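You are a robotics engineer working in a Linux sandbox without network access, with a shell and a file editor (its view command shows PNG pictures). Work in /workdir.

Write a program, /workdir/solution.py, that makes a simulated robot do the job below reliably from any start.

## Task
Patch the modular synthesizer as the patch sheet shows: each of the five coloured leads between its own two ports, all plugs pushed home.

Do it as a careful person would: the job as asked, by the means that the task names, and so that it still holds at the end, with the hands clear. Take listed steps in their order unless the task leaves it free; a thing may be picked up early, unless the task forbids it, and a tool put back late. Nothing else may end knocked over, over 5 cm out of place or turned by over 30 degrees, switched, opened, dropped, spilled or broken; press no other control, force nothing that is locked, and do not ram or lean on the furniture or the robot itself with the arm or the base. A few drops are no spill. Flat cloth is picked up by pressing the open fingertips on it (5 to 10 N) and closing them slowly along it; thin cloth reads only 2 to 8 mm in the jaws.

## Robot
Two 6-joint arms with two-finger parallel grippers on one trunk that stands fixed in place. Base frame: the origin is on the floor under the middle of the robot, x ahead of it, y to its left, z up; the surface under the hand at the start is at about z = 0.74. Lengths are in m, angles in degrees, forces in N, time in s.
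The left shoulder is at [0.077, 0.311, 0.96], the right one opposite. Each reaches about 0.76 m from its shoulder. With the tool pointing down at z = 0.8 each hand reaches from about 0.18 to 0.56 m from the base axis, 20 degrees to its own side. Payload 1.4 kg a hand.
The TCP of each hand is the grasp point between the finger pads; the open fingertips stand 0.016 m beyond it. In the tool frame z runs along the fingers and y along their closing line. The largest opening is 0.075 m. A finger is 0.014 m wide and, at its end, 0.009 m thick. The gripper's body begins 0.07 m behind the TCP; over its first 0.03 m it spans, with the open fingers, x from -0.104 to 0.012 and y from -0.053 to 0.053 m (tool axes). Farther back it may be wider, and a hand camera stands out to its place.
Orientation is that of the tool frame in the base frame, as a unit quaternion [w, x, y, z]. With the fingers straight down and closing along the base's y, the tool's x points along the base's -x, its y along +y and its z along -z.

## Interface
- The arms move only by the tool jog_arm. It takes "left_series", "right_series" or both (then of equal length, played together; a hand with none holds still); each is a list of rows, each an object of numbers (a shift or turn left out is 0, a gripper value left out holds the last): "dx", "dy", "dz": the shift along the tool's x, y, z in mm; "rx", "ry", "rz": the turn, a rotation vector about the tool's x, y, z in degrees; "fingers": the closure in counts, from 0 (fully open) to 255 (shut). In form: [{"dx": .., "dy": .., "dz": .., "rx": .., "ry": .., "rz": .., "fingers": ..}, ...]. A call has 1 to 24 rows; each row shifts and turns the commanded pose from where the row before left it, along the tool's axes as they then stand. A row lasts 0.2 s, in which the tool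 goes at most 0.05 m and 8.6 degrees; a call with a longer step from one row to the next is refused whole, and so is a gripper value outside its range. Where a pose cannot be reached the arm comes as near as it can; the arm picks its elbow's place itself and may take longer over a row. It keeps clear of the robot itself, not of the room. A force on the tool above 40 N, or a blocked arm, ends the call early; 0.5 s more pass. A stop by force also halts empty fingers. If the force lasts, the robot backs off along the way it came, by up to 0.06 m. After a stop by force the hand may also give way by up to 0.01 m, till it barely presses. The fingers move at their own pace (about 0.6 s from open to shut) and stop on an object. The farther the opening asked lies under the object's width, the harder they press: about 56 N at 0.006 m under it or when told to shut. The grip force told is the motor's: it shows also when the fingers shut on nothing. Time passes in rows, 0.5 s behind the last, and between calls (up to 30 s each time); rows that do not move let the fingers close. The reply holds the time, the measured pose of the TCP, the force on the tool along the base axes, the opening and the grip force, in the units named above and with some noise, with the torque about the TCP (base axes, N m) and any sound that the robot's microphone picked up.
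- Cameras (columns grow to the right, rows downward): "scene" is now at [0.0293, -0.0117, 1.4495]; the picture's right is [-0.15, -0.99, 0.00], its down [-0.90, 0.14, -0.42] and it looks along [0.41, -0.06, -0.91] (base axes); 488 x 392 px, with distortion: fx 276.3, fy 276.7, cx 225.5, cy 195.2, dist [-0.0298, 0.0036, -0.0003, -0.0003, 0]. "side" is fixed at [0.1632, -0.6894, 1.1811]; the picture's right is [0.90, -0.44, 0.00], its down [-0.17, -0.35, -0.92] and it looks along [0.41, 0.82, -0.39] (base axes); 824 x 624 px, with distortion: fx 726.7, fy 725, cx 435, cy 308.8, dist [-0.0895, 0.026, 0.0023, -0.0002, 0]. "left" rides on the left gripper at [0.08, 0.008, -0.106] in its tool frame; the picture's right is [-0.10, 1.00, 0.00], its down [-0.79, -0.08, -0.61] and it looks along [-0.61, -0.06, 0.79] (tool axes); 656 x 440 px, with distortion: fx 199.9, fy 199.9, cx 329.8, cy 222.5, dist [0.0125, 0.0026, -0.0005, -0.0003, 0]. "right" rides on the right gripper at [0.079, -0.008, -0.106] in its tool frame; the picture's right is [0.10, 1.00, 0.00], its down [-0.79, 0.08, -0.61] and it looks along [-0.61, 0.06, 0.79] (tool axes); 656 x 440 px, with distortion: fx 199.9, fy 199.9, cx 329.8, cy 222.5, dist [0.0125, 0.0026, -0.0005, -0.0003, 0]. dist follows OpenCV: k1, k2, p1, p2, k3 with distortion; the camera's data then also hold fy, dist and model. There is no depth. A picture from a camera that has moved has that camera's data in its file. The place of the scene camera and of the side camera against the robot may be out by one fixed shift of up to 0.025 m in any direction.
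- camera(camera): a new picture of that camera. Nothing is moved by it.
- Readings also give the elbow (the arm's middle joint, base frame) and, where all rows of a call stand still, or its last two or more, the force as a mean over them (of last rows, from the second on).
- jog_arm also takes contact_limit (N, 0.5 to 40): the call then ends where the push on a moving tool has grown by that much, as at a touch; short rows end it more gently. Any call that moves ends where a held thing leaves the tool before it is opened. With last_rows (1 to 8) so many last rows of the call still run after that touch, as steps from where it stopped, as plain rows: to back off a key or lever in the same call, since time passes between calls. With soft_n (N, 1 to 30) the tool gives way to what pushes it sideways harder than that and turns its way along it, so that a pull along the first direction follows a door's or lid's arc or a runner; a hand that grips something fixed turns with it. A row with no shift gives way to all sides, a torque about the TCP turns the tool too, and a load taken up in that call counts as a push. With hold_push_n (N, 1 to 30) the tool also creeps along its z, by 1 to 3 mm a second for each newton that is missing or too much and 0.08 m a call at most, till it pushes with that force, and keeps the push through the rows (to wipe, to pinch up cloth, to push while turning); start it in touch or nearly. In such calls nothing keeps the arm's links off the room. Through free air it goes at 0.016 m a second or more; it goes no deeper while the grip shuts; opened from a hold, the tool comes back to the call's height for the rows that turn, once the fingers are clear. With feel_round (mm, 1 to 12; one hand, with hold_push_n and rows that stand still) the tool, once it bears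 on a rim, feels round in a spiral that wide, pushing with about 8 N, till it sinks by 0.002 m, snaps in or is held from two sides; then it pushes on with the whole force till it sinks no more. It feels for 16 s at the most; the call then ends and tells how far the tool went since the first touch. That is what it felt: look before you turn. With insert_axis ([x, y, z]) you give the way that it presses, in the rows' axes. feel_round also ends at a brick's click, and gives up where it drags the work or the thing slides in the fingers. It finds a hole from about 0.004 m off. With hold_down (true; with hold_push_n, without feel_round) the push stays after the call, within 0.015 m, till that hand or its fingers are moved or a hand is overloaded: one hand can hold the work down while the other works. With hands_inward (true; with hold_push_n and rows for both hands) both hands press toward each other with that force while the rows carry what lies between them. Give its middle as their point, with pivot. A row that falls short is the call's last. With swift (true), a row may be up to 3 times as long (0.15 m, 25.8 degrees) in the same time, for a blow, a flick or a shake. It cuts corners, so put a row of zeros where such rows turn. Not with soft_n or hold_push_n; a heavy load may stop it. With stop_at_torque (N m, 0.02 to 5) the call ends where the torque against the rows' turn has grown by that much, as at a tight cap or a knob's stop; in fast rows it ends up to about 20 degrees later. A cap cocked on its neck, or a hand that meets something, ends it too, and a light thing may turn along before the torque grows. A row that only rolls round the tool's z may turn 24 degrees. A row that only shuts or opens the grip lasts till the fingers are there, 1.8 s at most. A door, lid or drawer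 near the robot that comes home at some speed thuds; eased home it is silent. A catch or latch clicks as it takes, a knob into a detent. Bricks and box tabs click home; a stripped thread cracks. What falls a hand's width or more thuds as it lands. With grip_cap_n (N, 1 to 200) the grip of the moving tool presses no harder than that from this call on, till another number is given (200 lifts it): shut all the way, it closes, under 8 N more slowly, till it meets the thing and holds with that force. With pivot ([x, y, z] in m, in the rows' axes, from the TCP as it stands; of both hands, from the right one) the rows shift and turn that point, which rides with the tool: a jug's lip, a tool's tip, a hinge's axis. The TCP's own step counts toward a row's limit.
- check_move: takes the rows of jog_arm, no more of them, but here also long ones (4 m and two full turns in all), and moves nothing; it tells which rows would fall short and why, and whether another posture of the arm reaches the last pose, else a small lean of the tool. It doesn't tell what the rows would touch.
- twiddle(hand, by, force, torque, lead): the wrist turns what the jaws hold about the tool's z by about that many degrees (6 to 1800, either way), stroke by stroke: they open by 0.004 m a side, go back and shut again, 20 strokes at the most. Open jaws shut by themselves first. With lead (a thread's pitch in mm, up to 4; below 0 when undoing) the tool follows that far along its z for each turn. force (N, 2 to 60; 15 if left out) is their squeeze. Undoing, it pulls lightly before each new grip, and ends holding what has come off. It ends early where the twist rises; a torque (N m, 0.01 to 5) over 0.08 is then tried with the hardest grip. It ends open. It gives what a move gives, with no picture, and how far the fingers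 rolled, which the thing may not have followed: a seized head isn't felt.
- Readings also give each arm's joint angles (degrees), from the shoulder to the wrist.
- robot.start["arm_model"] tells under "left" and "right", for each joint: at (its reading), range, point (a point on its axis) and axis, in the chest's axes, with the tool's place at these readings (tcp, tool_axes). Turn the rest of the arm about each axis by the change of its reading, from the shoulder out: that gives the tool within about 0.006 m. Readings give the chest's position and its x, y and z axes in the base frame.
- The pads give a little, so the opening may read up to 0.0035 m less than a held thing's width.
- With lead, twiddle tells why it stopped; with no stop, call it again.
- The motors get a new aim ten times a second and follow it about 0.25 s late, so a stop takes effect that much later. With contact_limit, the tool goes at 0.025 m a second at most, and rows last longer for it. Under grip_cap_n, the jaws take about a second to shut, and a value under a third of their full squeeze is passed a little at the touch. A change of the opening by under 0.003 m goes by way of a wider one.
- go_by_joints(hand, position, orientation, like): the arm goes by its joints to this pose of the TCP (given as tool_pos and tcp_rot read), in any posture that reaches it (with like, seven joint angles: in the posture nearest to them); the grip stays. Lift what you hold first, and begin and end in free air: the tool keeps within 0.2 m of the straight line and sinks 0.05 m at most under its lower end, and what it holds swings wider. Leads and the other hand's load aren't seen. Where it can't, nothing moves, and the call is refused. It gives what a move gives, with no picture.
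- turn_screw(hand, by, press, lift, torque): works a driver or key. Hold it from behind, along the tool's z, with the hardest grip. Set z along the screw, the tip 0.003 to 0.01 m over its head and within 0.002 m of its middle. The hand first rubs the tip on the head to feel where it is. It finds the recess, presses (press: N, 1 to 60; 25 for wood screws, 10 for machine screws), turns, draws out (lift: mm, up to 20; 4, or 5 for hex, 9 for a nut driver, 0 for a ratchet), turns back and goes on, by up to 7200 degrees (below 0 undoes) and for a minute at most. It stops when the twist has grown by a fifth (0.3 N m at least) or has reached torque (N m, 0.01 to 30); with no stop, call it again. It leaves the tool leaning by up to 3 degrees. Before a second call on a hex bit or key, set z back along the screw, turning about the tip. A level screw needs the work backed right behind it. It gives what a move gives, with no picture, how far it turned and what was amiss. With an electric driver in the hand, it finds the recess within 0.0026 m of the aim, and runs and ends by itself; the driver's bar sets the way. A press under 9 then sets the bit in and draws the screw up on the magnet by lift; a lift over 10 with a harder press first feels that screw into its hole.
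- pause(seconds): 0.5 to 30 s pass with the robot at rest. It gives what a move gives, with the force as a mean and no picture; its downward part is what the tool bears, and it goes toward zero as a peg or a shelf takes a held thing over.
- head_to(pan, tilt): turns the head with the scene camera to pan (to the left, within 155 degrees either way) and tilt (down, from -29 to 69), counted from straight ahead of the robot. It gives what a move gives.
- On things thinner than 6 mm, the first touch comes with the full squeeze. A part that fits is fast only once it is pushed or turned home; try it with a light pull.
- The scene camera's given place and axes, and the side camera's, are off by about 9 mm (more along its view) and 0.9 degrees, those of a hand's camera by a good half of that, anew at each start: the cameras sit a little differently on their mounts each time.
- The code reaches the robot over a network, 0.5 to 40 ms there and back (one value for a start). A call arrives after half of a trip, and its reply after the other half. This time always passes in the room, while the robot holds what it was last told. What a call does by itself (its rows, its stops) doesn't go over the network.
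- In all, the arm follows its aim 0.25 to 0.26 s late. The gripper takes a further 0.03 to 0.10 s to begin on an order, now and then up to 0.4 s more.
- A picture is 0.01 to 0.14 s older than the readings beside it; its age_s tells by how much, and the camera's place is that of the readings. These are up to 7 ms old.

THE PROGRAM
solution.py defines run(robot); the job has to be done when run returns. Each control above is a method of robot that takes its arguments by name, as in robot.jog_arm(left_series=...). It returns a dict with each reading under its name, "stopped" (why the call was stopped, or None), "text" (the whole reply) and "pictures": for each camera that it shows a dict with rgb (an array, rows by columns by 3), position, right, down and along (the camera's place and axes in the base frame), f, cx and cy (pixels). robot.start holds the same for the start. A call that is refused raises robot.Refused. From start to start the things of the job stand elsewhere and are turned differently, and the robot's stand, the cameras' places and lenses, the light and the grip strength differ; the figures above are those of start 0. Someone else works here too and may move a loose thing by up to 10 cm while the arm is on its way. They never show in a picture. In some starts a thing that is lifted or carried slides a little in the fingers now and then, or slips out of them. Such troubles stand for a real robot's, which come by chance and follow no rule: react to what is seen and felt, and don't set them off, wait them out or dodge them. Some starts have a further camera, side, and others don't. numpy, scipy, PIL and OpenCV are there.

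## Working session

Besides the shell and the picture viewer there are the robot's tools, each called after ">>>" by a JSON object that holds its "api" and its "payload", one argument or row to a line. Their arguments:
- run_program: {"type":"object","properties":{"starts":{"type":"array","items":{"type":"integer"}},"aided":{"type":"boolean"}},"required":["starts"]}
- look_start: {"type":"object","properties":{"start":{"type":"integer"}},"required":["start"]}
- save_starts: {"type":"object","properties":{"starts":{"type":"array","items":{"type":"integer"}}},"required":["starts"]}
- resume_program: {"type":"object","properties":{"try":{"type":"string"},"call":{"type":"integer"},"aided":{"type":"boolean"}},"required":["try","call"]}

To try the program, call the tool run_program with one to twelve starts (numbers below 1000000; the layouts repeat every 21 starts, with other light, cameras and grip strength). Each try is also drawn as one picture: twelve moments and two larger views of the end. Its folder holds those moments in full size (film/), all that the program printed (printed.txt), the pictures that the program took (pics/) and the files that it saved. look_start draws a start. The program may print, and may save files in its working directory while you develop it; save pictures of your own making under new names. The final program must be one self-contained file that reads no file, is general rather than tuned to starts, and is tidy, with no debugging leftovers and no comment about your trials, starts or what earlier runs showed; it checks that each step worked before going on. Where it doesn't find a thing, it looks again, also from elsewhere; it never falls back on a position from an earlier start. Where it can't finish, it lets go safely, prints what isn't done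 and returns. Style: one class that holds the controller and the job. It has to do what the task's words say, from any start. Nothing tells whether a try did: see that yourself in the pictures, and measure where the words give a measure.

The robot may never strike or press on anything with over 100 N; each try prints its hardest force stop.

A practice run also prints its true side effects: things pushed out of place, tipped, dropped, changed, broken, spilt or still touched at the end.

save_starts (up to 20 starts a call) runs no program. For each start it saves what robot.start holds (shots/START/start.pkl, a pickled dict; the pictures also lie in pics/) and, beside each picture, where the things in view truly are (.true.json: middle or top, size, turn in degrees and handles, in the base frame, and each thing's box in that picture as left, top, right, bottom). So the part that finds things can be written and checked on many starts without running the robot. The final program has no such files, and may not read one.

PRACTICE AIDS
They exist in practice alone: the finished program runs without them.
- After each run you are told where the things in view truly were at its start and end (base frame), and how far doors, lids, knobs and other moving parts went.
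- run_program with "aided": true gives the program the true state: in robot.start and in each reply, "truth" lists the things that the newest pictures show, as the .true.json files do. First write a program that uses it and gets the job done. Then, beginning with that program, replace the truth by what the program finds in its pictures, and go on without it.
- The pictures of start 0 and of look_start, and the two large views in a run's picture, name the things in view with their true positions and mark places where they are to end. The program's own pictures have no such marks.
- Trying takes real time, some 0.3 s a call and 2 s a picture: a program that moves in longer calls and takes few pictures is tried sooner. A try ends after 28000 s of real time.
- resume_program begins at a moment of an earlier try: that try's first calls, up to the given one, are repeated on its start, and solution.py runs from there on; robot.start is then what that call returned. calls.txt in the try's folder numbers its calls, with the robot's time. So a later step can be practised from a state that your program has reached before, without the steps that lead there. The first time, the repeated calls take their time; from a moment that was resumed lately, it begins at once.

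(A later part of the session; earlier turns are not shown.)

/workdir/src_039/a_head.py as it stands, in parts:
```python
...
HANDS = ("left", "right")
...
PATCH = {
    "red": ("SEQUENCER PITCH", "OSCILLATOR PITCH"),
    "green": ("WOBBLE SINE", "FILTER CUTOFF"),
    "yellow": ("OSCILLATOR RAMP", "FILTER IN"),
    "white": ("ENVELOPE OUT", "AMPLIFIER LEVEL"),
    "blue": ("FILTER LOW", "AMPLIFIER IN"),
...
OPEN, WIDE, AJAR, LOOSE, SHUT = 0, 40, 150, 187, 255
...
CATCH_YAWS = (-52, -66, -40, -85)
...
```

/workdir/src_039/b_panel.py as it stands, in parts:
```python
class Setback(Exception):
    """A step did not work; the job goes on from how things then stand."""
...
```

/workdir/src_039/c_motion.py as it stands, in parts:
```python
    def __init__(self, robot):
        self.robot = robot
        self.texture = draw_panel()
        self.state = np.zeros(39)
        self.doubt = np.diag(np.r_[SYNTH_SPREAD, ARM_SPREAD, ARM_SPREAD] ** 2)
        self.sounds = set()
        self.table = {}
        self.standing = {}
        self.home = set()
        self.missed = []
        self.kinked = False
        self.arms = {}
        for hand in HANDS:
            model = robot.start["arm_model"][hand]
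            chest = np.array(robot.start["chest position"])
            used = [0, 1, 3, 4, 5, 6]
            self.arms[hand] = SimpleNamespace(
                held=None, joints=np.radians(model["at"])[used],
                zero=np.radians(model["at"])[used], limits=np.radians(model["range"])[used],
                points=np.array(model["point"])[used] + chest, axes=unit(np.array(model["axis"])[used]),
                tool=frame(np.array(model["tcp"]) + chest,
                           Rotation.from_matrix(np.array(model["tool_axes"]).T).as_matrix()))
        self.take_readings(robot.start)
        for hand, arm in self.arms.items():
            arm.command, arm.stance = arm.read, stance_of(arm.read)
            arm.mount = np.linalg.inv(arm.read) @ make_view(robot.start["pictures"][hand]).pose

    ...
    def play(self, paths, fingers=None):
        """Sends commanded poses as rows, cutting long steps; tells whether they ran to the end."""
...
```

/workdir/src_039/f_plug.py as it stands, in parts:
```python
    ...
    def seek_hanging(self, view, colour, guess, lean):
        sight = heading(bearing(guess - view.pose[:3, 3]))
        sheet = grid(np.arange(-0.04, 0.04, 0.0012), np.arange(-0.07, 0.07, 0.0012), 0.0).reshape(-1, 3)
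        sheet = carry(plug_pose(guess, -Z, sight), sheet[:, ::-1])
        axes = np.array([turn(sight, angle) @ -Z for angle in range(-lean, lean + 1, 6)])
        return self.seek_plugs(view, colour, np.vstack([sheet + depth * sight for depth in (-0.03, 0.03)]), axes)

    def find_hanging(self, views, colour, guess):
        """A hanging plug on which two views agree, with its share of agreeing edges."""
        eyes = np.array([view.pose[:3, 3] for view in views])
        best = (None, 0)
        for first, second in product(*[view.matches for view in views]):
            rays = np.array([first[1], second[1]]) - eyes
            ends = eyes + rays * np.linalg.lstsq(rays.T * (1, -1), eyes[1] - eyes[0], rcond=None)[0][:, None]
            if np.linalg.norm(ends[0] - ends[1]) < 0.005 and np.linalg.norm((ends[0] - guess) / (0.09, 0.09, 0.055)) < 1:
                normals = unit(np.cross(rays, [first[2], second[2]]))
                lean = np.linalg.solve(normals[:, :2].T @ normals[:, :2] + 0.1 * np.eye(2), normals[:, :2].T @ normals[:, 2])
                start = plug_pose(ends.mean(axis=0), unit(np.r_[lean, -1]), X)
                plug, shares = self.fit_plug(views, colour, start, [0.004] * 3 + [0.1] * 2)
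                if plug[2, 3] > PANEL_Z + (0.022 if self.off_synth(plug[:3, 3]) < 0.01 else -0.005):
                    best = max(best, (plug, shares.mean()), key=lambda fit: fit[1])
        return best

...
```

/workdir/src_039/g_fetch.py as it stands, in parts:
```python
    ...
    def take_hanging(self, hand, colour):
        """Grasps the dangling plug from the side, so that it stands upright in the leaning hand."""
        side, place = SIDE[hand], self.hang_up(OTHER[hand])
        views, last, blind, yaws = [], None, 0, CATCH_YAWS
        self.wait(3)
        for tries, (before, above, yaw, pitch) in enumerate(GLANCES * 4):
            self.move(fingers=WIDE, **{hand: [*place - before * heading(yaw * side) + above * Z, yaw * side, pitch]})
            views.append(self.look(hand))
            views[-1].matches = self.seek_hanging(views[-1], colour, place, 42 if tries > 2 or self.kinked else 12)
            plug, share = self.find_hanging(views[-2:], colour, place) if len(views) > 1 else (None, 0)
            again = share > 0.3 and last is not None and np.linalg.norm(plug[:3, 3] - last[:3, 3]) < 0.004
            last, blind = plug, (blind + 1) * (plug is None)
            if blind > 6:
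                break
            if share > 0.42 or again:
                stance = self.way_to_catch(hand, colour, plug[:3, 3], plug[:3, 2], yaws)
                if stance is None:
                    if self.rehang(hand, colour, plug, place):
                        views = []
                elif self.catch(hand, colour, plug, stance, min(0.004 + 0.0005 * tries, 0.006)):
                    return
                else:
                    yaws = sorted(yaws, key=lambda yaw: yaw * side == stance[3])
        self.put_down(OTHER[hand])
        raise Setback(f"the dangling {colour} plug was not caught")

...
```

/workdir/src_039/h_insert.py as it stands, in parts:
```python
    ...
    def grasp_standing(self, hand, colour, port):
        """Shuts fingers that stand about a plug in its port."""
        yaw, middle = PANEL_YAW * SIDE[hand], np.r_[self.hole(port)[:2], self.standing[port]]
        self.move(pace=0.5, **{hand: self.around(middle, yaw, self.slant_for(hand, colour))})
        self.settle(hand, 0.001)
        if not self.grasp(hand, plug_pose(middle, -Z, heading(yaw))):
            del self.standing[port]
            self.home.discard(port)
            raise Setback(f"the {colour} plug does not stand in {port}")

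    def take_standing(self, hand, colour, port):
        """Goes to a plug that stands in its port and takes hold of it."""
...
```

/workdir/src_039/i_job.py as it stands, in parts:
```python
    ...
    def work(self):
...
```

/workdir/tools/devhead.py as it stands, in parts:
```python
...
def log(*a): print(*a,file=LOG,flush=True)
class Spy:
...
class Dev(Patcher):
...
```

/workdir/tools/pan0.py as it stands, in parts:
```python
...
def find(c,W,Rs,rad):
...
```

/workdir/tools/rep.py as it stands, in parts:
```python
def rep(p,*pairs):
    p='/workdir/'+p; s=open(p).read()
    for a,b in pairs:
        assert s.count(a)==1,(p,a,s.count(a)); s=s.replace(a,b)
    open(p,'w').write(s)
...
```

View /workdir/v/a.png

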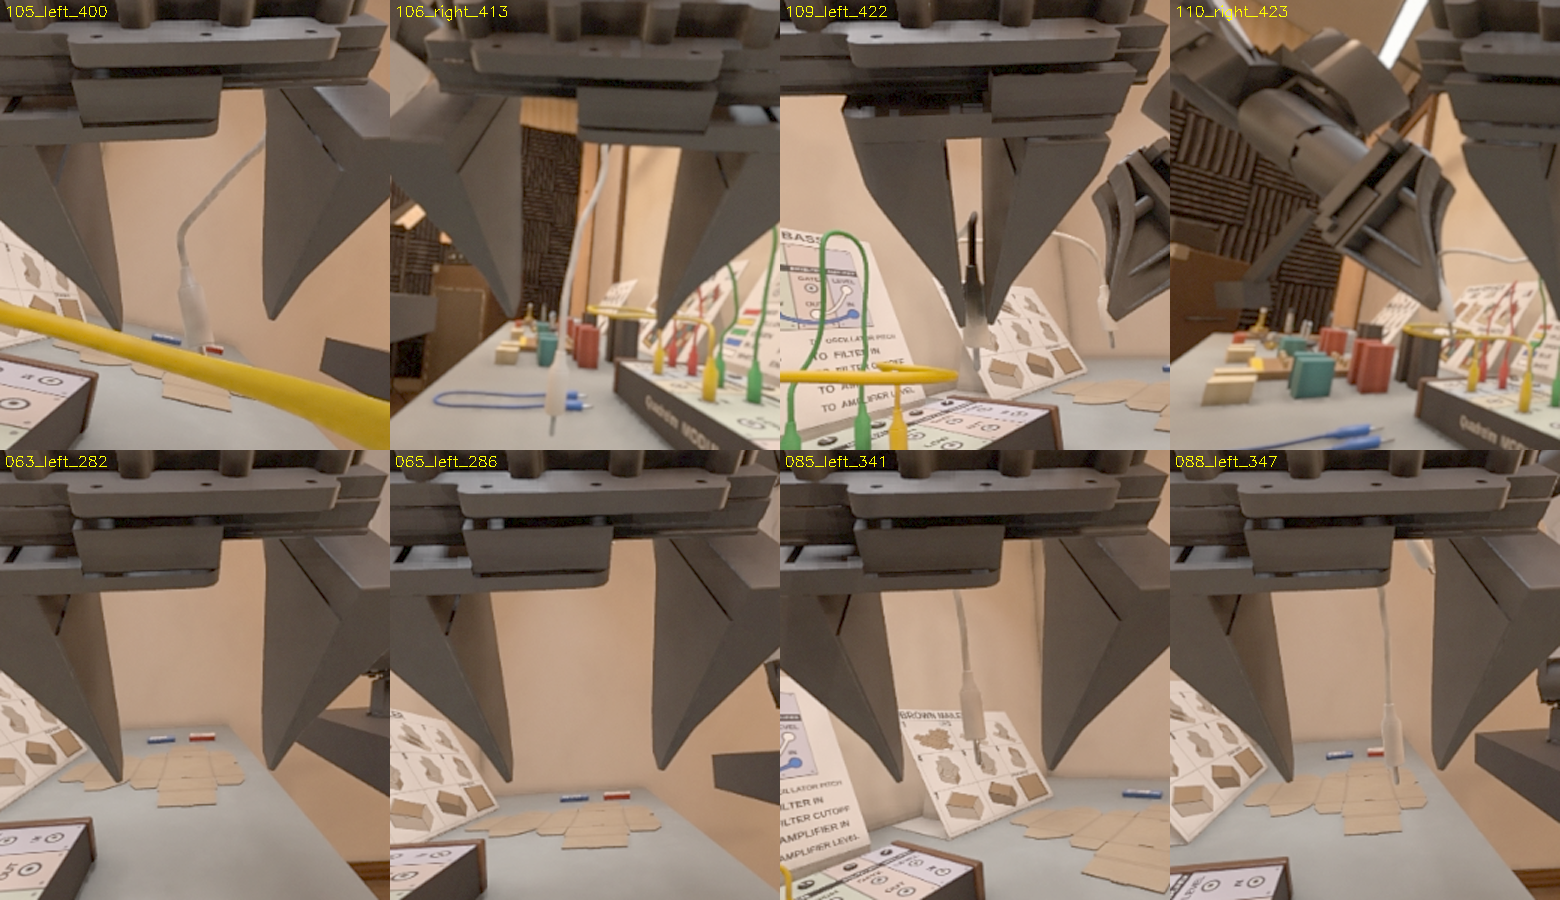

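```bash
cd /workdir; cat > v/ed.py <<'E'
import sys; sys.path.insert(0,'tools')
from rep import *
rep('src/g_fetch.py',
 ('''        views, last, blind, yaws = [], None, 0, CATCH_YAWS
''','''        views, last, blind, yaws = [], None, 0, CATCH_YAWS
        window = place + 0.025 * Z
'''),
 ('self.seek_hanging(views[-1], colour, place, 42','self.seek_hanging(views[-1], colour, window, 42'),
 ('self.find_hanging(views[-2:], colour, place)','self.find_hanging(views[-2:], colour, window)'))
rep('src/f_plug.py',('(0.09, 0.09, 0.055)','(0.09, 0.09, 0.065)'))
rep('src/h_insert.py',
 ('''                del self.standing[port]
                raise Setback(f"the {colour} plug came out of {port}")
''','''                del self.standing[port]
                self.arms[hand].held.fits = port not in self.came_out
                self.came_out ^= {port}
                raise Setback(f"the {colour} plug came out of {port}")
'''))
rep('src/c_motion.py',('        self.missed = []\n','        self.came_out = set()\n        self.missed = []\n'))
E
python v/ed.py; cat > e17.py <<'E'
class Faulty(Dev):
    def setup(s):
        k=int(abs(s.robot.start['pictures']['scene']['rgb'].astype(int).sum()))
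        rng=np.random.default_rng(k); cols=rng.permutation(list(PATCH))[:3]; kinds=rng.permutation(['beside','low','inspect','hang1','hang2'])[:3]
        s.faults=dict(zip(map(str,cols),map(str,kinds))); log('faults',s.faults); s.col=None
    def drop(s,kind,h):
        if s.faults.get(s.col)==kind:
            del s.faults[s.col]; log('FAULT',kind,h); s.play({h:[s.arms[h].command]},AJAR)
    def advance(s,col): s.col=col; Dev.advance(s,col)
    def plug_in(s,h,col,port):
        if h=='right': s.drop('beside',h)
        Dev.plug_in(s,h,col,port)
    def find_hole(s,h,*a):
        if h=='right': s.drop('low',h)
        return Dev.find_hole(s,h,*a)
    def inspect(s,col):
        Dev.inspect(s,col); s.drop('inspect',HANDS[len(col)%2])
    def hang_up(s,h):
        r=Dev.hang_up(s,h); s.drop('hang1' if s.arms[h].held.slant<0 else 'hang2',h); return r
    def pull_out(s,h,p):
        Dev.pull_out(s,h,p); log('pulled',h,p)
def run(robot):
    import traceback
    try:
        s=Faulty(Spy(robot)); s.setup(); s.robot.most=10; s.most_setbacks=16; s.work()
    except Exception as e: log(traceback.format_exc()[-500:] if not isinstance(e,SystemError) else 'ABORT')
    print(len(s.home),s.robot.time)
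E
sh mk.sh e17.py
```

```text
(no output)
```

>>> {"api": "run_program", "payload": {
  "starts": [126,128,131,132,135,137,140,145],
  "aided": true
}}

```text
start 126: the program ran to its end; ended at 1717 s after 1031 calls; force stops 0; side effects: none; picture: runs/040_start126/film.png
truly, at the start (base frame, m): red synth lead middle [0.291, -0.078, 0.744]; red plug middle [0.389, -0.08, 0.746], turned -101.0 degrees; red plug middle [0.374, -0.133, 0.746], turned -112.0 degrees; yellow synth lead middle [0.287, 0.204, 0.743]; yellow plug middle [0.384, 0.219, 0.746], turned -94.0 degrees; yellow plug middle [0.381, 0.177, 0.746], turned -94.0 degrees; green synth lead middle [0.431, -0.277, 0.743]; green plug middle [0.517, -0.23, 0.746], turned -74.0 degrees; green plug middle [0.529, -0.27, 0.746], turned -74.0 degrees; blue synth lead middle [0.294, 0.107, 0.743]; blue plug middle [0.391, 0.108, 0.746], turned -101.0 degrees; blue plug middle [0.383, 0.067, 0.746], turned -101.0 degrees; white synth lead middle [0.316, -0.049, 0.743]; white plug middle [0.39, 0.016, 0.746], turned -62.0 degrees; white plug middle [0.411, -0.021, 0.746], turned -61.0 degrees; brown mailer left front ear middle [0.304, -0.468, 0.741], turned to -0.0 degrees (shut 90.0, open 0.0)
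truly, at the end (base frame, m): red synth lead middle [0.497, 0.157, 0.844]; red plug middle [0.548, 0.166, 0.802], turned 10.0 degrees; red plug middle [0.547, 0.118, 0.802], turned 130.0 degrees; yellow synth lead middle [0.527, 0.047, 0.842]; yellow plug middle [0.503, 0.119, 0.802], turned 79.0 degrees; yellow plug middle [0.5, 0.023, 0.802], turned 30.0 degrees; green synth lead middle [0.58, 0.035, 0.822]; green plug middle [0.546, 0.07, 0.802], turned 147.0 degrees; green plug middle [0.544, 0.022, 0.802], turned 118.0 degrees; blue synth lead middle [0.508, -0.089, 0.828]; blue plug middle [0.499, -0.025, 0.801], turned 59.0 degrees; blue plug middle [0.497, -0.121, 0.802], turned 33.0 degrees; white synth lead middle [0.54, -0.092, 0.891]; white plug middle [0.541, -0.122, 0.802], turned 126.0 degrees; white plug middle [0.498, -0.072, 0.802], turned 59.0 degrees; short block middle [0.385, 0.318, 0.767], turned -86.0 degrees
truly, parts that move: brown mailer left front ear turns from 90 (shut) to 0 (open) degrees: -0 at the start, -0 to -0 on the way, -0 at the end; brown mailer left inner wall turns from 90 (shut) to 0 (open) degrees: -0 at the start, -0 to -0 on the way, -0 at the end
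Setback: the left hand lost its plug.
Setback: something lies under the fingers beside the red plug.
Setback: the left hand missed the red plug.
Setback: something lies under the fingers beside the red plug.
Setback: something lies under the fingers beside the red plug.
Setback: the left hand missed the red plug.
Setback: the dangling red plug was not caught.
Setback: the dangling red plug was not caught.
Setback: the dangling red plug was not caught.
Setback: the right hand lost its plug.
Setback: the left hand lost its plug.
All five leads are patched.
10 1717.0

start 128: the program ran to its end; ended at 1328 s after 974 calls; force stops 0; side effects: none; picture: runs/040_start128/film.png
truly, at the start (base frame, m): red synth lead middle [0.302, -0.151, 0.743]; red plug middle [0.373, -0.084, 0.746], turned -59.0 degrees; red plug middle [0.394, -0.12, 0.746], turned -60.0 degrees; yellow synth lead middle [0.276, 0.211, 0.743]; yellow plug middle [0.372, 0.197, 0.746], turned -110.0 degrees; yellow plug middle [0.357, 0.158, 0.746], turned -110.0 degrees; green synth lead middle [0.297, -0.218, 0.744]; green plug middle [0.394, -0.208, 0.746], turned -95.0 degrees; green plug middle [0.391, -0.245, 0.746], turned -96.0 degrees; blue synth lead middle [0.284, 0.065, 0.743]; blue plug middle [0.38, 0.083, 0.746], turned -91.0 degrees; blue plug middle [0.379, 0.041, 0.746], turned -91.0 degrees; white synth lead middle [0.306, -0.021, 0.743]; white plug middle [0.401, 0.003, 0.746], turned -88.0 degrees; white plug middle [0.402, -0.039, 0.746], turned -88.0 degrees; low block middle [0.305, 0.318, 0.755], turned -94.0 degrees
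truly, at the end (base frame, m): red synth lead middle [0.562, 0.068, 0.828]; red plug middle [0.537, 0.095, 0.802], turned -169.0 degrees; red plug middle [0.54, 0.047, 0.802], turned 166.0 degrees; yellow synth lead middle [0.503, 0.008, 0.892]; yellow plug middle [0.496, 0.044, 0.802], turned -32.0 degrees; yellow plug middle [0.502, -0.052, 0.802], turned 129.0 degrees; green synth lead middle [0.585, -0.029, 0.823]; green plug middle [0.543, -0.001, 0.802], turned 149.0 degrees; green plug middle [0.546, -0.049, 0.802], turned 104.0 degrees; blue synth lead middle [0.526, -0.165, 0.833]; blue plug middle [0.505, -0.1, 0.802], turned 80.0 degrees; blue plug middle [0.512, -0.196, 0.802], turned 33.0 degrees; white synth lead middle [0.561, -0.184, 0.823]; white plug middle [0.509, -0.148, 0.802], turned 147.0 degrees; white plug middle [0.555, -0.193, 0.802], turned 122.0 degrees; short block middle [0.385, 0.318, 0.767], turned -86.0 degrees
truly, parts that move: brown mailer left inner wall turns from 90 (shut) to 0 (open) degrees: -0 at the start, -0 to -0 on the way, -0 at the end; brown mailer left outer wall turns from 90 (shut) to 0 (open) degrees: -0 at the start, -0 to -0 on the way, -0 at the end; brown mailer left wall top turns from 90 (shut) to 0 (open) degrees: -0 at the start, -0 to -0 on the way, -0 at the end
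Setback: the left hand lost its plug.
Setback: the dangling red plug was not caught.
Setback: the red plug is no longer where it lay.
Setback: the red plug is no longer where it lay.
Setback: the left hand lost its plug.
Setback: the right hand lost its plug.
All five leads are patched.
10 1328.5

start 131: the program ran to its end; ended at 562 s after 493 calls; force stops 0; side effects: ms green lead b is still touched; picture: runs/040_start131/film.png
truly, at the start (base frame, m): red synth lead middle [0.308, -0.126, 0.743]; red plug middle [0.4, -0.094, 0.746], turned -83.0 degrees; red plug middle [0.405, -0.136, 0.746], turned -83.0 degrees; yellow synth lead middle [0.301, 0.159, 0.743]; yellow plug middle [0.386, 0.208, 0.746], turned -72.0 degrees; yellow plug middle [0.398, 0.168, 0.746], turned -72.0 degrees; green synth lead middle [0.337, -0.245, 0.743]; green plug middle [0.428, -0.207, 0.746], turned -80.0 degrees; green plug middle [0.435, -0.248, 0.746], turned -80.0 degrees; blue synth lead middle [0.299, 0.087, 0.743]; blue plug middle [0.394, 0.112, 0.746], turned -87.0 degrees; blue plug middle [0.396, 0.07, 0.746], turned -87.0 degrees; white synth lead middle [0.318, -0.022, 0.743]; white plug middle [0.401, 0.03, 0.746], turned -71.0 degrees; white plug middle [0.415, -0.01, 0.746], turned -71.0 degrees; brown mailer left front ear middle [0.304, -0.468, 0.741], turned to -0.0 degrees (shut 90.0, open 0.0)
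truly, at the end (base frame, m): red synth lead middle [0.572, 0.104, 0.823]; red plug middle [0.542, 0.14, 0.802], turned 144.0 degrees; red plug middle [0.543, 0.092, 0.802], turned 121.0 degrees; yellow synth lead middle [0.303, 0.155, 0.743]; yellow plug middle [0.386, 0.208, 0.746], turned -72.0 degrees; yellow plug middle [0.398, 0.167, 0.746], turned -64.0 degrees; green synth lead middle [0.58, 0.04, 0.89]; green plug middle [0.545, 0.045, 0.802], turned -78.0 degrees; green plug middle [0.542, -0.011, 0.843], turned -12.0 degrees; blue synth lead middle [0.302, 0.072, 0.743]; blue plug middle [0.394, 0.111, 0.746], turned -82.0 degrees; blue plug middle [0.396, 0.068, 0.746], turned -72.0 degrees; white synth lead middle [0.317, -0.021, 0.743]; white plug middle [0.401, 0.03, 0.746], turned -72.0 degrees; white plug middle [0.415, -0.01, 0.746], turned -71.0 degrees; modular synthesizer middle [0.554, -0.003, 0.766], turned -88.0 degrees
truly, parts that move: brown mailer left front ear turns from 90 (shut) to 0 (open) degrees: -0 at the start, -0 to -0 on the way, -0 at the end; brown mailer left inner wall turns from 90 (shut) to 0 (open) degrees: -0 at the start, -0 to -0 on the way, -0 at the end
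Setback: the right hand lost its plug.
Setback: the left hand lost its plug.
Setback: the dangling green plug was not caught.
Setback: the panel is not where it was.
Setback: the panel is not where it was.
Setback: the panel is not where it was.
Setback: the panel is not where it was.
Setback: the panel is not where it was.
Setback: the panel is not where it was.
Setback: the panel is not where it was.
Setback: the panel is not where it was.
Setback: the panel is not where it was.
Setback: the panel is not where it was.
Setback: the panel is not where it was.
Setback: the panel is not where it was.
3 561.0

start 132: the program ran to its end; ended at 962 s after 651 calls; force stops 0; side effects: none; picture: runs/040_start132/film.png
truly, at the start (base frame, m): red synth lead middle [0.28, -0.151, 0.743]; red plug middle [0.375, -0.129, 0.746], turned -90.0 degrees; red plug middle [0.375, -0.171, 0.746], turned -90.0 degrees; yellow synth lead middle [0.277, 0.139, 0.743]; yellow plug middle [0.377, 0.163, 0.746], turned -83.0 degrees; yellow plug middle [0.368, 0.115, 0.746], turned -90.0 degrees; green synth lead middle [0.3, -0.234, 0.743]; green plug middle [0.397, -0.224, 0.746], turned -97.0 degrees; green plug middle [0.392, -0.266, 0.746], turned -97.0 degrees; blue synth lead middle [0.32, 0.053, 0.743]; blue plug middle [0.417, 0.048, 0.746], turned -103.0 degrees; blue plug middle [0.41, 0.013, 0.746], turned -103.0 degrees; white synth lead middle [0.323, -0.033, 0.743]; white plug middle [0.421, -0.042, 0.746], turned -108.0 degrees; white plug middle [0.408, -0.082, 0.746], turned -108.0 degrees; low block middle [0.305, 0.268, 0.755], turned -94.0 degrees
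truly, at the end (base frame, m): red synth lead middle [0.523, 0.076, 0.871]; red plug middle [0.54, 0.096, 0.802], turned 56.0 degrees; red plug middle [0.539, 0.047, 0.802], turned -146.0 degrees; yellow synth lead middle [0.52, -0.024, 0.848]; yellow plug middle [0.495, 0.048, 0.802], turned 84.0 degrees; yellow plug middle [0.493, -0.048, 0.802], turned 27.0 degrees; green synth lead middle [0.571, -0.037, 0.822]; green plug middle [0.538, 0.0, 0.802], turned 144.0 degrees; green plug middle [0.538, -0.048, 0.802], turned 118.0 degrees; blue synth lead middle [0.521, -0.14, 0.887]; blue plug middle [0.491, -0.192, 0.802], turned 29.0 degrees; blue plug middle [0.493, -0.096, 0.802], turned 69.0 degrees; white synth lead middle [0.542, -0.178, 0.826]; white plug middle [0.492, -0.144, 0.802], turned 145.0 degrees; white plug middle [0.535, -0.193, 0.802], turned 118.0 degrees; short block middle [0.385, 0.268, 0.767], turned -86.0 degrees
truly, parts that move: brown mailer left inner wall turns from 90 (shut) to 0 (open) degrees: -0 at the start, -0 to -0 on the way, -0 at the end
Setback: the right hand lost its plug.
Setback: the dangling red plug was not caught.
Setback: the right hand lost its plug.
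Setback: the left hand lost its plug.
All five leads are patched.
10 961.8

start 135: the program ran to its end; ended at 1094 s after 780 calls; force stops 0; side effects: none; picture: runs/040_start135/film.png
truly, at the start (base frame, m): red synth lead middle [0.279, -0.087, 0.743]; red plug middle [0.374, -0.065, 0.746], turned -89.0 degrees; red plug middle [0.375, -0.107, 0.746], turned -89.0 degrees; yellow synth lead middle [0.424, 0.25, 0.743]; yellow plug middle [0.521, 0.245, 0.746], turned -105.0 degrees; yellow plug middle [0.51, 0.204, 0.746], turned -105.0 degrees; green synth lead middle [0.35, -0.226, 0.743]; green plug middle [0.448, -0.226, 0.746], turned -102.0 degrees; green plug middle [0.439, -0.267, 0.746], turned -102.0 degrees; blue synth lead middle [0.271, 0.039, 0.743]; blue plug middle [0.357, 0.086, 0.746], turned -74.0 degrees; blue plug middle [0.369, 0.045, 0.746], turned -74.0 degrees; white synth lead middle [0.35, 0.009, 0.743]; white plug middle [0.447, 0.035, 0.746], turned -97.0 degrees; white plug middle [0.442, -0.007, 0.746], turned -97.0 degrees; low block middle [0.305, 0.395, 0.755], turned -86.0 degrees
truly, at the end (base frame, m): red synth lead middle [0.571, 0.076, 0.895]; red plug middle [0.56, 0.056, 0.802], turned 120.0 degrees; red plug middle [0.56, 0.104, 0.802], turned 75.0 degrees; yellow synth lead middle [0.551, 0.009, 0.884]; yellow plug middle [0.517, -0.04, 0.802], turned 31.0 degrees; yellow plug middle [0.516, 0.056, 0.802], turned 58.0 degrees; green synth lead middle [0.586, -0.034, 0.824]; green plug middle [0.56, 0.008, 0.802], turned 147.0 degrees; green plug middle [0.561, -0.04, 0.802], turned 124.0 degrees; blue synth lead middle [0.505, -0.164, 0.823]; blue plug middle [0.517,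 -0.088, 0.802], turned 56.0 degrees; blue plug middle [0.517, -0.184, 0.802], turned 119.0 degrees; white synth lead middle [0.518, -0.173, 0.82]; white plug middle [0.517, -0.136, 0.802], turned 61.0 degrees; white plug middle [0.561, -0.184, 0.802], turned 130.0 degrees; short block middle [0.385, 0.318, 0.767], turned -86.0 degrees
truly, parts that move: brown mailer left inner wall turns from 90 (shut) to 0 (open) degrees: -0 at the start, -0 to -0 on the way, -0 at the end; brown mailer left wall top turns from 90 (shut) to 0 (open) degrees: -0 at the start, -0 to -0 on the way, -0 at the end
Setback: the right hand lost its plug.
Setback: the right hand lost its plug.
Setback: the right hand lost its plug.
Setback: the blue plug did not go home in AMPLIFIER IN.
All five leads are patched.
10 1093.7

start 137: the program ran to its end; ended at 2664 s after 1788 calls; force stops 0; side effects: none; picture: runs/040_start137/film.png
truly, at the start (base frame, m): red synth lead middle [0.308, -0.137, 0.744]; red plug middle [0.384, -0.076, 0.746], turned -62.0 degrees; red plug middle [0.401, -0.108, 0.746], turned -63.0 degrees; yellow synth lead middle [0.413, 0.174, 0.743]; yellow plug middle [0.488, 0.236, 0.746], turned -62.0 degrees; yellow plug middle [0.507, 0.199, 0.746], turned -62.0 degrees; green synth lead middle [0.324, -0.203, 0.743]; green plug middle [0.422, -0.197, 0.746], turned -98.0 degrees; green plug middle [0.416, -0.237, 0.746], turned -99.0 degrees; blue synth lead middle [0.32, 0.096, 0.743]; blue plug middle [0.413, 0.124, 0.746], turned -86.0 degrees; blue plug middle [0.416, 0.082, 0.746], turned -86.0 degrees; white synth lead middle [0.294, -0.019, 0.743]; white plug middle [0.38, 0.029, 0.746], turned -73.0 degrees;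 white plug middle [0.392, -0.011, 0.746], turned -73.0 degrees; low block middle [0.305, 0.395, 0.755], turned -86.0 degrees
truly, at the end (base frame, m): red synth lead middle [0.577, 0.068, 0.881]; red plug middle [0.538, 0.043, 0.802], turned 109.0 degrees; red plug middle [0.537, 0.091, 0.802], turned 149.0 degrees; yellow synth lead middle [0.521, 0.0, 0.888]; yellow plug middle [0.495, -0.053, 0.802], turned 31.0 degrees; yellow plug middle [0.494, 0.042, 0.802], turned 86.0 degrees; green synth lead middle [0.589, -0.026, 0.845]; green plug middle [0.539, -0.053, 0.802], turned -148.0 degrees; green plug middle [0.538, -0.005, 0.802], turned 4.0 degrees; blue synth lead middle [0.257, -0.087, 0.746]; blue plug middle [0.295, -0.22, 0.747], turned -112.0 degrees; blue plug middle [0.258, 0.037, 0.746], turned -62.0 degrees; white synth lead middle [0.559, -0.171, 0.827]; white plug middle [0.496, -0.15, 0.802], turned 85.0 degrees; white plug middle [0.54, -0.197, 0.802], turned 34.0 degrees; low block middle [0.305, 0.318, 0.755], turned -94.0 degrees
truly, parts that move: brown mailer left inner wall turns from 90 (shut) to 0 (open) degrees: -0 at the start, -0 to -0 on the way, -0 at the end
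Setback: the right hand lost its plug.
Setback: the right hand lost its plug.
Setback: the right hand lost its plug.
Setback: the dangling blue plug was not caught.
Setback: the blue plug does not stand in FILTER LOW.
Setback: the dangling blue plug was not caught.
Setback: the dangling blue plug was not caught.
Setback: the dangling blue plug was not caught.
Setback: the dangling blue plug was not caught.
Setback: the dangling blue plug was not caught.
Setback: the dangling blue plug was not caught.
Setback: the dangling blue plug was not caught.
Setback: the dangling blue plug was not caught.
Setback: the dangling blue plug was not caught.
Setback: the dangling blue plug was not caught.
8 2664.2

start 140: the program ran to its end; ended at 888 s after 649 calls; force stops 0; side effects: none; picture: runs/040_start140/film.png
truly, at the start (base frame, m): red synth lead middle [0.299, -0.079, 0.744]; red plug middle [0.387, -0.081, 0.746], turned -109.0 degrees; red plug middle [0.395, -0.119, 0.746], turned -104.0 degrees; yellow synth lead middle [0.352, 0.184, 0.743]; yellow plug middle [0.444, 0.215, 0.746], turned -84.0 degrees; yellow plug middle [0.449, 0.174, 0.746], turned -84.0 degrees; green synth lead middle [0.278, -0.193, 0.743]; green plug middle [0.369, -0.158, 0.746], turned -81.0 degrees; green plug middle [0.376, -0.199, 0.746], turned -81.0 degrees; blue synth lead middle [0.254, 0.029, 0.743]; blue plug middle [0.352, 0.036, 0.746], turned -98.0 degrees; blue plug middle [0.345, -0.01, 0.746], turned -102.0 degrees; white synth lead middle [0.315, -0.024, 0.744]; white plug middle [0.416, 0.003, 0.746], turned -85.0 degrees; white plug middle [0.405, -0.035, 0.746], turned -81.0 degrees; low block middle [0.305, 0.318, 0.755], turned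 -94.0 degrees
truly, at the end (base frame, m): red synth lead middle [0.584, 0.076, 0.822]; red plug middle [0.542, 0.102, 0.802], turned 146.0 degrees; red plug middle [0.544, 0.054, 0.802], turned 86.0 degrees; yellow synth lead middle [0.532, 0.009, 0.887]; yellow plug middle [0.506, -0.044, 0.802], turned 30.0 degrees; yellow plug middle [0.501, 0.052, 0.802], turned 73.0 degrees; green synth lead middle [0.572, -0.038, 0.823]; green plug middle [0.547, 0.006, 0.802], turned 147.0 degrees; green plug middle [0.55, -0.042, 0.802], turned 161.0 degrees; blue synth lead middle [0.481, -0.148, 0.829]; blue plug middle [0.514, -0.188, 0.802], turned -55.0 degrees; blue plug middle [0.508, -0.092, 0.802], turned 164.0 degrees; white synth lead middle [0.582, -0.147, 0.847]; white plug middle [0.511, -0.14, 0.802], turned 156.0 degrees; white plug middle [0.558, -0.186, 0.802], turned -46.0 degrees; short block middle [0.385, 0.318, 0.767], turned -86.0 degrees
truly, parts that move: brown mailer left inner wall turns from 90 (shut) to 0 (open) degrees: -0 at the start, -0 to -0 on the way, -0 at the end
Setback: the right hand lost its plug.
Setback: the left hand lost its plug.
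Setback: the right hand lost its plug.
All five leads are patched.
10 888.2

start 145: the program ran to its end; ended at 1905 s after 1176 calls; force stops 1, the hardest at 40 N; side effects: none; picture: runs/040_start145/film.png
truly, at the start (base frame, m): red synth lead middle [0.306, -0.167, 0.744]; red plug middle [0.396, -0.17, 0.746], turned -107.0 degrees; red plug middle [0.4, -0.208, 0.746], turned -104.0 degrees; yellow synth lead middle [0.333, 0.054, 0.743]; yellow plug middle [0.427, 0.078, 0.746], turned -88.0 degrees; yellow plug middle [0.429, 0.036, 0.746], turned -88.0 degrees; green synth lead middle [0.432, -0.356, 0.743]; green plug middle [0.524, -0.322, 0.746], turned -82.0 degrees; green plug middle [0.53, -0.364, 0.746], turned -82.0 degrees; blue synth lead middle [0.345, -0.05, 0.743]; blue plug middle [0.434, -0.011, 0.746], turned -78.0 degrees; blue plug middle [0.443, -0.052, 0.746], turned -79.0 degrees; white synth lead middle [0.323, -0.115, 0.744]; white plug middle [0.425, -0.092, 0.746], turned -87.0 degrees; white plug middle [0.412, -0.133, 0.746], turned -86.0 degrees; low block middle [0.305, 0.295, 0.755], turned -86.0 degrees
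truly, at the end (base frame, m): red synth lead middle [0.592, 0.011, 0.823]; red plug middle [0.558, 0.044, 0.802], turned 146.0 degrees; red plug middle [0.558, -0.004, 0.802], turned 124.0 degrees; yellow synth lead middle [0.53, -0.067, 0.834]; yellow plug middle [0.514, -0.004, 0.802], turned 169.0 degrees; yellow plug middle [0.515, -0.1, 0.802], turned 121.0 degrees; green synth lead middle [0.607, -0.072, 0.836]; green plug middle [0.559, -0.052, 0.802], turned -167.0 degrees; green plug middle [0.559, -0.101, 0.802], turned 32.0 degrees; blue synth lead middle [0.554, -0.195, 0.878]; blue plug middle [0.515, -0.244, 0.802], turned 122.0 degrees; blue plug middle [0.515, -0.148, 0.802], turned 150.0 degrees; white synth lead middle [0.576, -0.193, 0.867]; white plug middle [0.559, -0.245, 0.802], turned 167.0 degrees; white plug middle [0.515, -0.196, 0.802], turned 34.0 degrees; short block middle [0.385, 0.295, 0.767], turned -97.0 degrees
truly, parts that move: brown mailer left inner wall turns from 90 (shut) to 0 (open) degrees: -0 at the start, -0 to -0 on the way, -0 at the end
Setback: the right hand lost its plug.
Setback: the dangling green plug was not caught.
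Setback: the left hand missed the green plug.
Setback: something lies under the fingers beside the green plug.
Setback: the dangling green plug was not caught.
Setback: the dangling green plug was not caught.
Setback: the dangling green plug was not caught.
Setback: the dangling green plug was not caught.
Setback: the right hand lost its plug.
Setback: something lies under the fingers beside the white plug.
Setback: the right hand lost its plug.
All five leads are patched.
10 1904.6
```

```bash
cd /workdir; sed -n '/plugged green left/,$p' runs/040_start131/log.txt | grep -v "settle\|press" | head -24 | cut -c1-110 | tr '\n' '|' | tr -s ' '; echo; echo; for s in 137 145 126; do echo "# $s"; grep "^hanging\|SETBACK\|^chosen\|^grasp\|FAULT\|^catch\|^rehang\|^pulled\|^plugged" runs/040_start$s/log.txt | python -c "
import sys,re
out=[];best=None;n=0
for l in sys.stdin:
    l=re.sub(r'\s+',' ',l.replace('[ ','[')).replace('. ',' ').replace('.]',']').strip()
    if l.startswith('hanging'):
        n+=1; q=float(l.split()[2])
        if best is None or q>best[0]: best=(q,' '.join(l.split()[1:]).replace('_left_','L').replace('_right_','R'))
        continue
    if n: out.append(f'{n}x {best[1]}'); n=0; best=None
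    out.append(l[:48])
t='|'.join(out)
i=t.find('FAULT') if '$s'!='137' else t.rfind('FAULT')
print(t[i:i+2300])
"; done
```

```text
plugged green left|== advance green 342 471.6| look 082_right_344 21 6.5 [ 0. -0.2 1.2]|refind 082_right_344 [0.43] moved 0.1 err [1.1 0.4 0.6] tilt 1/1|held right [-3.5 0.5 15.5] 70.0| look 083_right_346 None -1.0 [0. 0. 0.]| look 084_scene_347 None -1.0 [0. 0. 0.]|SETBACK 347 the panel is not where it was|== advance green 354 479.7| look 087_right_356 22 0.5 [ 3.5 -4.1 0.4]|refind 087_right_356 [0.48] moved 0.3 err [1.6 0.5 1. ] tilt 1/1|held right [-3.7 0.4 16. ] 70.0| look 088_right_358 None -1.0 [0. 0. 0.]| look 089_scene_359 None -1.0 [0. 0. 0.]|SETBACK 359 the panel is not where it was|== advance green 366 486.8| look 092_right_368 23 0.4 [ 3.9 -5.4 -0. ]|refind 092_right_368 [0.39] moved 0.2 err [2.6 0.2 1. ] tilt 1/1|held right [-3.8 0.3 16.3] 70.0| look 093_right_370 None -1.0 [0. 0. 0.]| look 094_scene_371 None -1.0 [0. 0. 0.]|SETBACK 371 the panel is not where it was|== advance green 378 493.9| look 097_right_380 22 0.2 [ 3.6 -4.2 0.5]|

# 137
FAULT hang2 right|SETBACK 422 the right hand lost its plug|chosen right 0 0 20 -0.01 [381 -29] 27|grasp right 0.0099 [2.2 0 11.9] -69.7|1x 095L449 0.57 [-5 6 -5] err [-0.2 -0.9 0.5] tilt 34/35|rehang False [0.4 -0 1.19 35 75 0 ]|1x 096L451 0.57 [-4 7 -5] err [-0.1 -0.7 1.4] tilt 34/35|rehang False [0.4 -0 1.19 35 75 0 ]|1x 097L453 0.59 [-4 6 -5] err [-0.2 -1.3 1.2] tilt 34/35|rehang False [0.4 -0 1.19 35 75 0 ]|1x 098L455 0.57 [-4 6 -5] err [-0.3 -1.3 1 ] tilt 34/35|rehang False [0.4 -0 1.19 35 75 0 ]|1x 099L457 0.54 [-4 6 -6] err [-0.2 -1.4 0.4] tilt 34/35|rehang False [0.4 -0 1.19 35 75 0 ]|1x 100L459 0.56 [-4 6 -5] err [0 -1.3 1.1] tilt 34/35|rehang False [0.4 -0 1.19 35 75 0 ]|1x 101L461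 0.54 [-4 5 -5] err [-0.1 -2 0.8] tilt 34/35|rehang False [0.4 -0 1.19 35 75 0 ]|1x 102L463 0.59 [-4 5 -5] err [0.1 -2.3 0.8] tilt 34/35|rehang False [0.4 -0 1.19 35 75 0 ]|1x 103L465 0.58 [-4 6 -5] err [0.1 -1.1 1 ] tilt 34/35|rehang False [0.4 -0 1.19 35 75 0 ]|1x 104L467 0.6 [-4 7 -4] err [-0 -0.7 1.8] tilt 34/35|rehang False [0.4 -0 1.19 35 75 0 ]|1x 105L469 0.6 [-4 6 -5] err [-0 -1.5 1.4] tilt 34/35|rehang False [0.4 -0 1.19 35 75 0 ]|1x 106L471 0.59 [-4 6 -5] err [0.1 -1.7 1 ] tilt 34/35|rehang False [0.4 -0 1.19 35 75 0 ]|1x 107L473 0.57 [-4 5 -5] err [0.1 -1.8 0.7] tilt 34/35|rehang False [0.4 -0 1.19 35 75 0 ]|1x 108L475 0.56 [-4 5 -5] err [0.1 -1.8 0.7] tilt 34/35|rehang False [0.4 -0 1.19 35 75 0 ]|1x 109L477 0.62 [-4 6 -5] err [0.1 -1 1.3] tilt 34/35|rehang False [0.4 -0 1.19 35 75 0 ]|SETBACK 482 the dangling blue plug was not caugh|chosen right 0 0 20 -0.03 [347 -121] -31|grasp right 0.0096 [0.4 -0 11.1] -70.2|3x 118L511 0.47 [15 -17 -2] err [4.4 -3.7 1.6] tilt 31/33|catch [-52 70 -29]|grasp left 0.0098 [2.8 0 14.1] 56.6|1x 121R527 0.6 [-34 -8 -38] err [-0 -1.3 1.1] tilt 11/11|catch [66 66 0]|grasp right 0.0098 [3.8 -0 12.2] 56.2|grasp left 0.0014 MISSED|SETBACK 582 the blue plug does not stand in FILT|15x 135L608 0.19 [58 36 26] err [-15 164.6 61.1] tilt 50/48|SETBACK 631 the dangling blue plug was not caugh|chosen right 180 0 20 0.28 [368 -128] -120|grasp right 0.0096 [1 0 10.2] 110.1|1x 151L656 0.43 [-14 -4 13] err [13.2 -6.4 -2.9] tilt 41/35|catch [-52 55 -41]|2x 154L663 0.57 [-29 20 -2] err [-5.2 4.7 4.1] tilt 40/35|rehang False [0.35 -0.06 1.15 55 34 0 ]
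# 145
FAULT low right|SETBACK 109 the right hand lost its plug|grasp left 0.0098 [4 -0 12.6] 60.0|pulled left SEQUENCER PITCH|1x 035R137 0.51 [-1 4 -19] err [-0.1 0.3 0.7] tilt 32/31|catch [52 70 28]|grasp right 0.0096 [2.7 -0 12.3] 55.3|plugged red left|plugged red right|chosen right 0 0 20 -0.05 [513 -377] 6|grasp right 0.0099 [1.5 0 11.8] -69.6|1x 050L196 0.52 [-4 -2 -26] err [1.5 0.7 0.8] tilt 6/3|grasp left 0.01 [3.2 0 12.6] 61.9|15x 055R213 0.29 [-57 50 -28] err [5.4 21 13.1] tilt 33/11|SETBACK 242 the dangling green plug was not caug|chosen left 180 0 20 0.25 [364 150] 152|grasp left 0.0 MISSED|SETBACK 269 the left hand missed the green plug|chosen right 0 0 8 0.72 [371 -133] -87|SETBACK 295 something lies under the fingers bes|chosen left 180 0.044 8 0.92 [368 152] 145|grasp left 0.0025 [43.1 -0 6 ] 98.4|15x 102R331 0.3 [-23 32 -15] err [-1.8 9.7 81.2] tilt 7/3|SETBACK 364 the dangling green plug was not caug|chosen right 0 0 20 0.66 [355 -71] -56|grasp right 0.0098 [1.5 -0 16.9] -70.1|4x 132L407 0.54 [-2 -5 -8] err [1.6 0.3 0.8] tilt 38/39|rehang False [0.4 -0 1.19 35 75 0 ]|1x 133L409 0.5 [-2 -5 -8] err [1.7 0.3 0.5] tilt 38/39|rehang False [0.4 -0 1.19 35 75 0 ]|1x 134L411 0.47 [-3 -5 -8] err [1.1 1 1 ] tilt 38/39|rehang False [0.4 -0 1.19 35 75 0 ]|1x 135L413 0.51 [-3 -4 -8] err [1.2 1.3 1.3] tilt 38/39|rehang False [0.4 -0 1.19 35 75 0 ]|1x 136L415 0.52 [-3 -4 -8] err [1.1 1.5 1.3] tilt 38/39|rehang False [0.4 -0 1.19 35 75 0 ]|1x 137L417 0.49 [-3 -4 -8] err [1.2 1.3 1.3] tilt 38/39|rehang False [0.4 -0 1.19 35 75 0 ]|1x 138L419 0.51 [-3 -3 -7] err [0.8 1.9 2 ] tilt 38/39|rehang False [0.4 -0 1.19 35 75 0 ]|1x 139L421 0.53 [-3 -4 -8] err [0.9 1.4 1.5] tilt 37/39|rehang False [0.4 -0 1.19 35 75 0 ]|1x 140L423 0.52 [-3 -4 -8] err [1 1.1 0.9] tilt 38/39|rehang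 False [0.4 -0 1.19 35 75 0 ]|1x 141L425 0.5 [-3 -5 -8] err [1.1 0.7 0.5] tilt 38/39|rehang False [0.4 -0 1.19 35 75 0 ]|1x 142L427 0.46 [-2 -5 -9] err [1.7 -0.4 -0.4] tilt 39/39|rehang False [0.4 -0 1.19 35 75 0 ]|1x 143L429 0.5 [-3 -4 -8] err [1.1 1 1.4] tilt 37/39|rehang False [0.4 -0 1.19 35 75 0 ]|SETBACK 434 the dangling green plug was not caug|chosen left 0 0 -25 0.47 [269 -2] 39|grasp left 0.0093 [-11.7 0 11.3] -116.0|9x 164R484 0.45 [45 -41 -20] err [6 2.7 -2.1] tilt 20/19|catch [52 63 20]|gr
# 126
FAULT hang2 left|SETBACK 53 the left hand lost its plug|chosen left 0 0 20 1.0 [351 96] 18|SETBACK 81 something lies under the fingers besi|chosen left 0 0.044 8 0.98 [352 95] 19|grasp left 0.0072 MISSED|SETBACK 109 the left hand missed the red plug|chosen left 0 0 20 1.02 [338 120] 40|SETBACK 135 something lies under the fingers bes|chosen left 0 0 20 1.39 [339 118] 38|SETBACK 161 something lies under the fingers bes|chosen left 0 0.044 8 1.59 [351 109] 40|grasp left 0.0 MISSED|SETBACK 189 the left hand missed the red plug|chosen left 0 0.044 -10 1.54 [339 120] 28|grasp left 0.0023 [-50.2 0 7.7] -100.0|1x 084R225 0.51 [68 -11 14] err [0.8 -0.9 1.2] tilt 7/9|grasp right 0.0101 [4 -0 12.4] 62.9|3x 089L243 0.66 [14 9 -5] err [1 -0.5 0.7] tilt 32/33|rehang True [0.31 -0.06 1.08 30 27 0 ]|1x 091L250 0.59 [-5 -2 -2] err [1.2 -0.9 0.7] tilt 32/34|rehang True [0.3 -0.03 1.08 5 27 0 ]|1x 093L256 0.58 [-6 -4 -2] err [1 -0.6 0.2] tilt 33/35|rehang False [0.3 -0.03 1.08 5 27 0 ]|1x 094L258 0.64 [-6 -4 -1] err [1.4 -0.7 0.8] tilt 35/35|rehang False [0.3 -0.03 1.08 5 27 0 ]|1x 095L260 0.61 [-6 -4 -2] err [1.2 -0.5 0 ] tilt 33/35|rehang False [0.3 -0.03 1.08 5 27 0 ]|1x 096L262 0.62 [-6 -4 -2] err [1.3 -0.6 0.1] tilt 33/35|rehang False [0.3 -0.03 1.08 5 27 0 ]|1x 097L264 0.63 [-6 -4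 -2] err [1.4 -0.6 0.4] tilt 34/35|rehang False [0.3 -0.03 1.08 5 27 0 ]|1x 098L266 0.64 [-7 -3 -1] err [0.9 0.1 0.9] tilt 35/35|rehang False [0.3 -0.03 1.08 5 27 0 ]|1x 099L268 0.6 [-7 -4 -2] err [0.9 -0.4 0.3] tilt 33/35|rehang False [0.3 -0.03 1.08 5 27 0 ]|1x 100L270 0.61 [-7 -4 -1] err [0.9 -0.3 0.5] tilt 33/35|rehang False [0.3 -0.03 1.08 5 27 0 ]|1x 101L272 0.64 [-6 -4 -1] err [1 -0.5 0.8] tilt 34/35|rehang False [0.3 -0.03 1.08 5 27 0 ]|SETBACK 277 the dangling red plug was not caught|chosen right 0 0 20 -0.05 [359 -163] -23|grasp right 0.0099 [1 -0 12.9] -70.0|1x 108L302 0.65 [-11 12 21] err [12.3 -10.4 -1.8] tilt 22/31|rehang True [0.41 -0.03 1.19 10 75 0 ]|1x 110L308 0.68 [5 11 20] err [0.9 -1.9 1.1] tilt 33/34|rehang False [0.41 -0.03 1.19 10 75 0 ]|1x 111L310 0.7 [5 11 20] err [1 -2 0.9] tilt 33/34|rehang False [0.41 -0.03 1.19 10 75 0 ]|1x 112L312 0.72 [5 11 20] err [1 -2 0.8] tilt 33/34|rehang False [0.41 -0.03 1.19 10 75 0 ]|1x 113L314 0.69 [5 12 20] err [0.8 -1.8 0.9] tilt 33/34|
```

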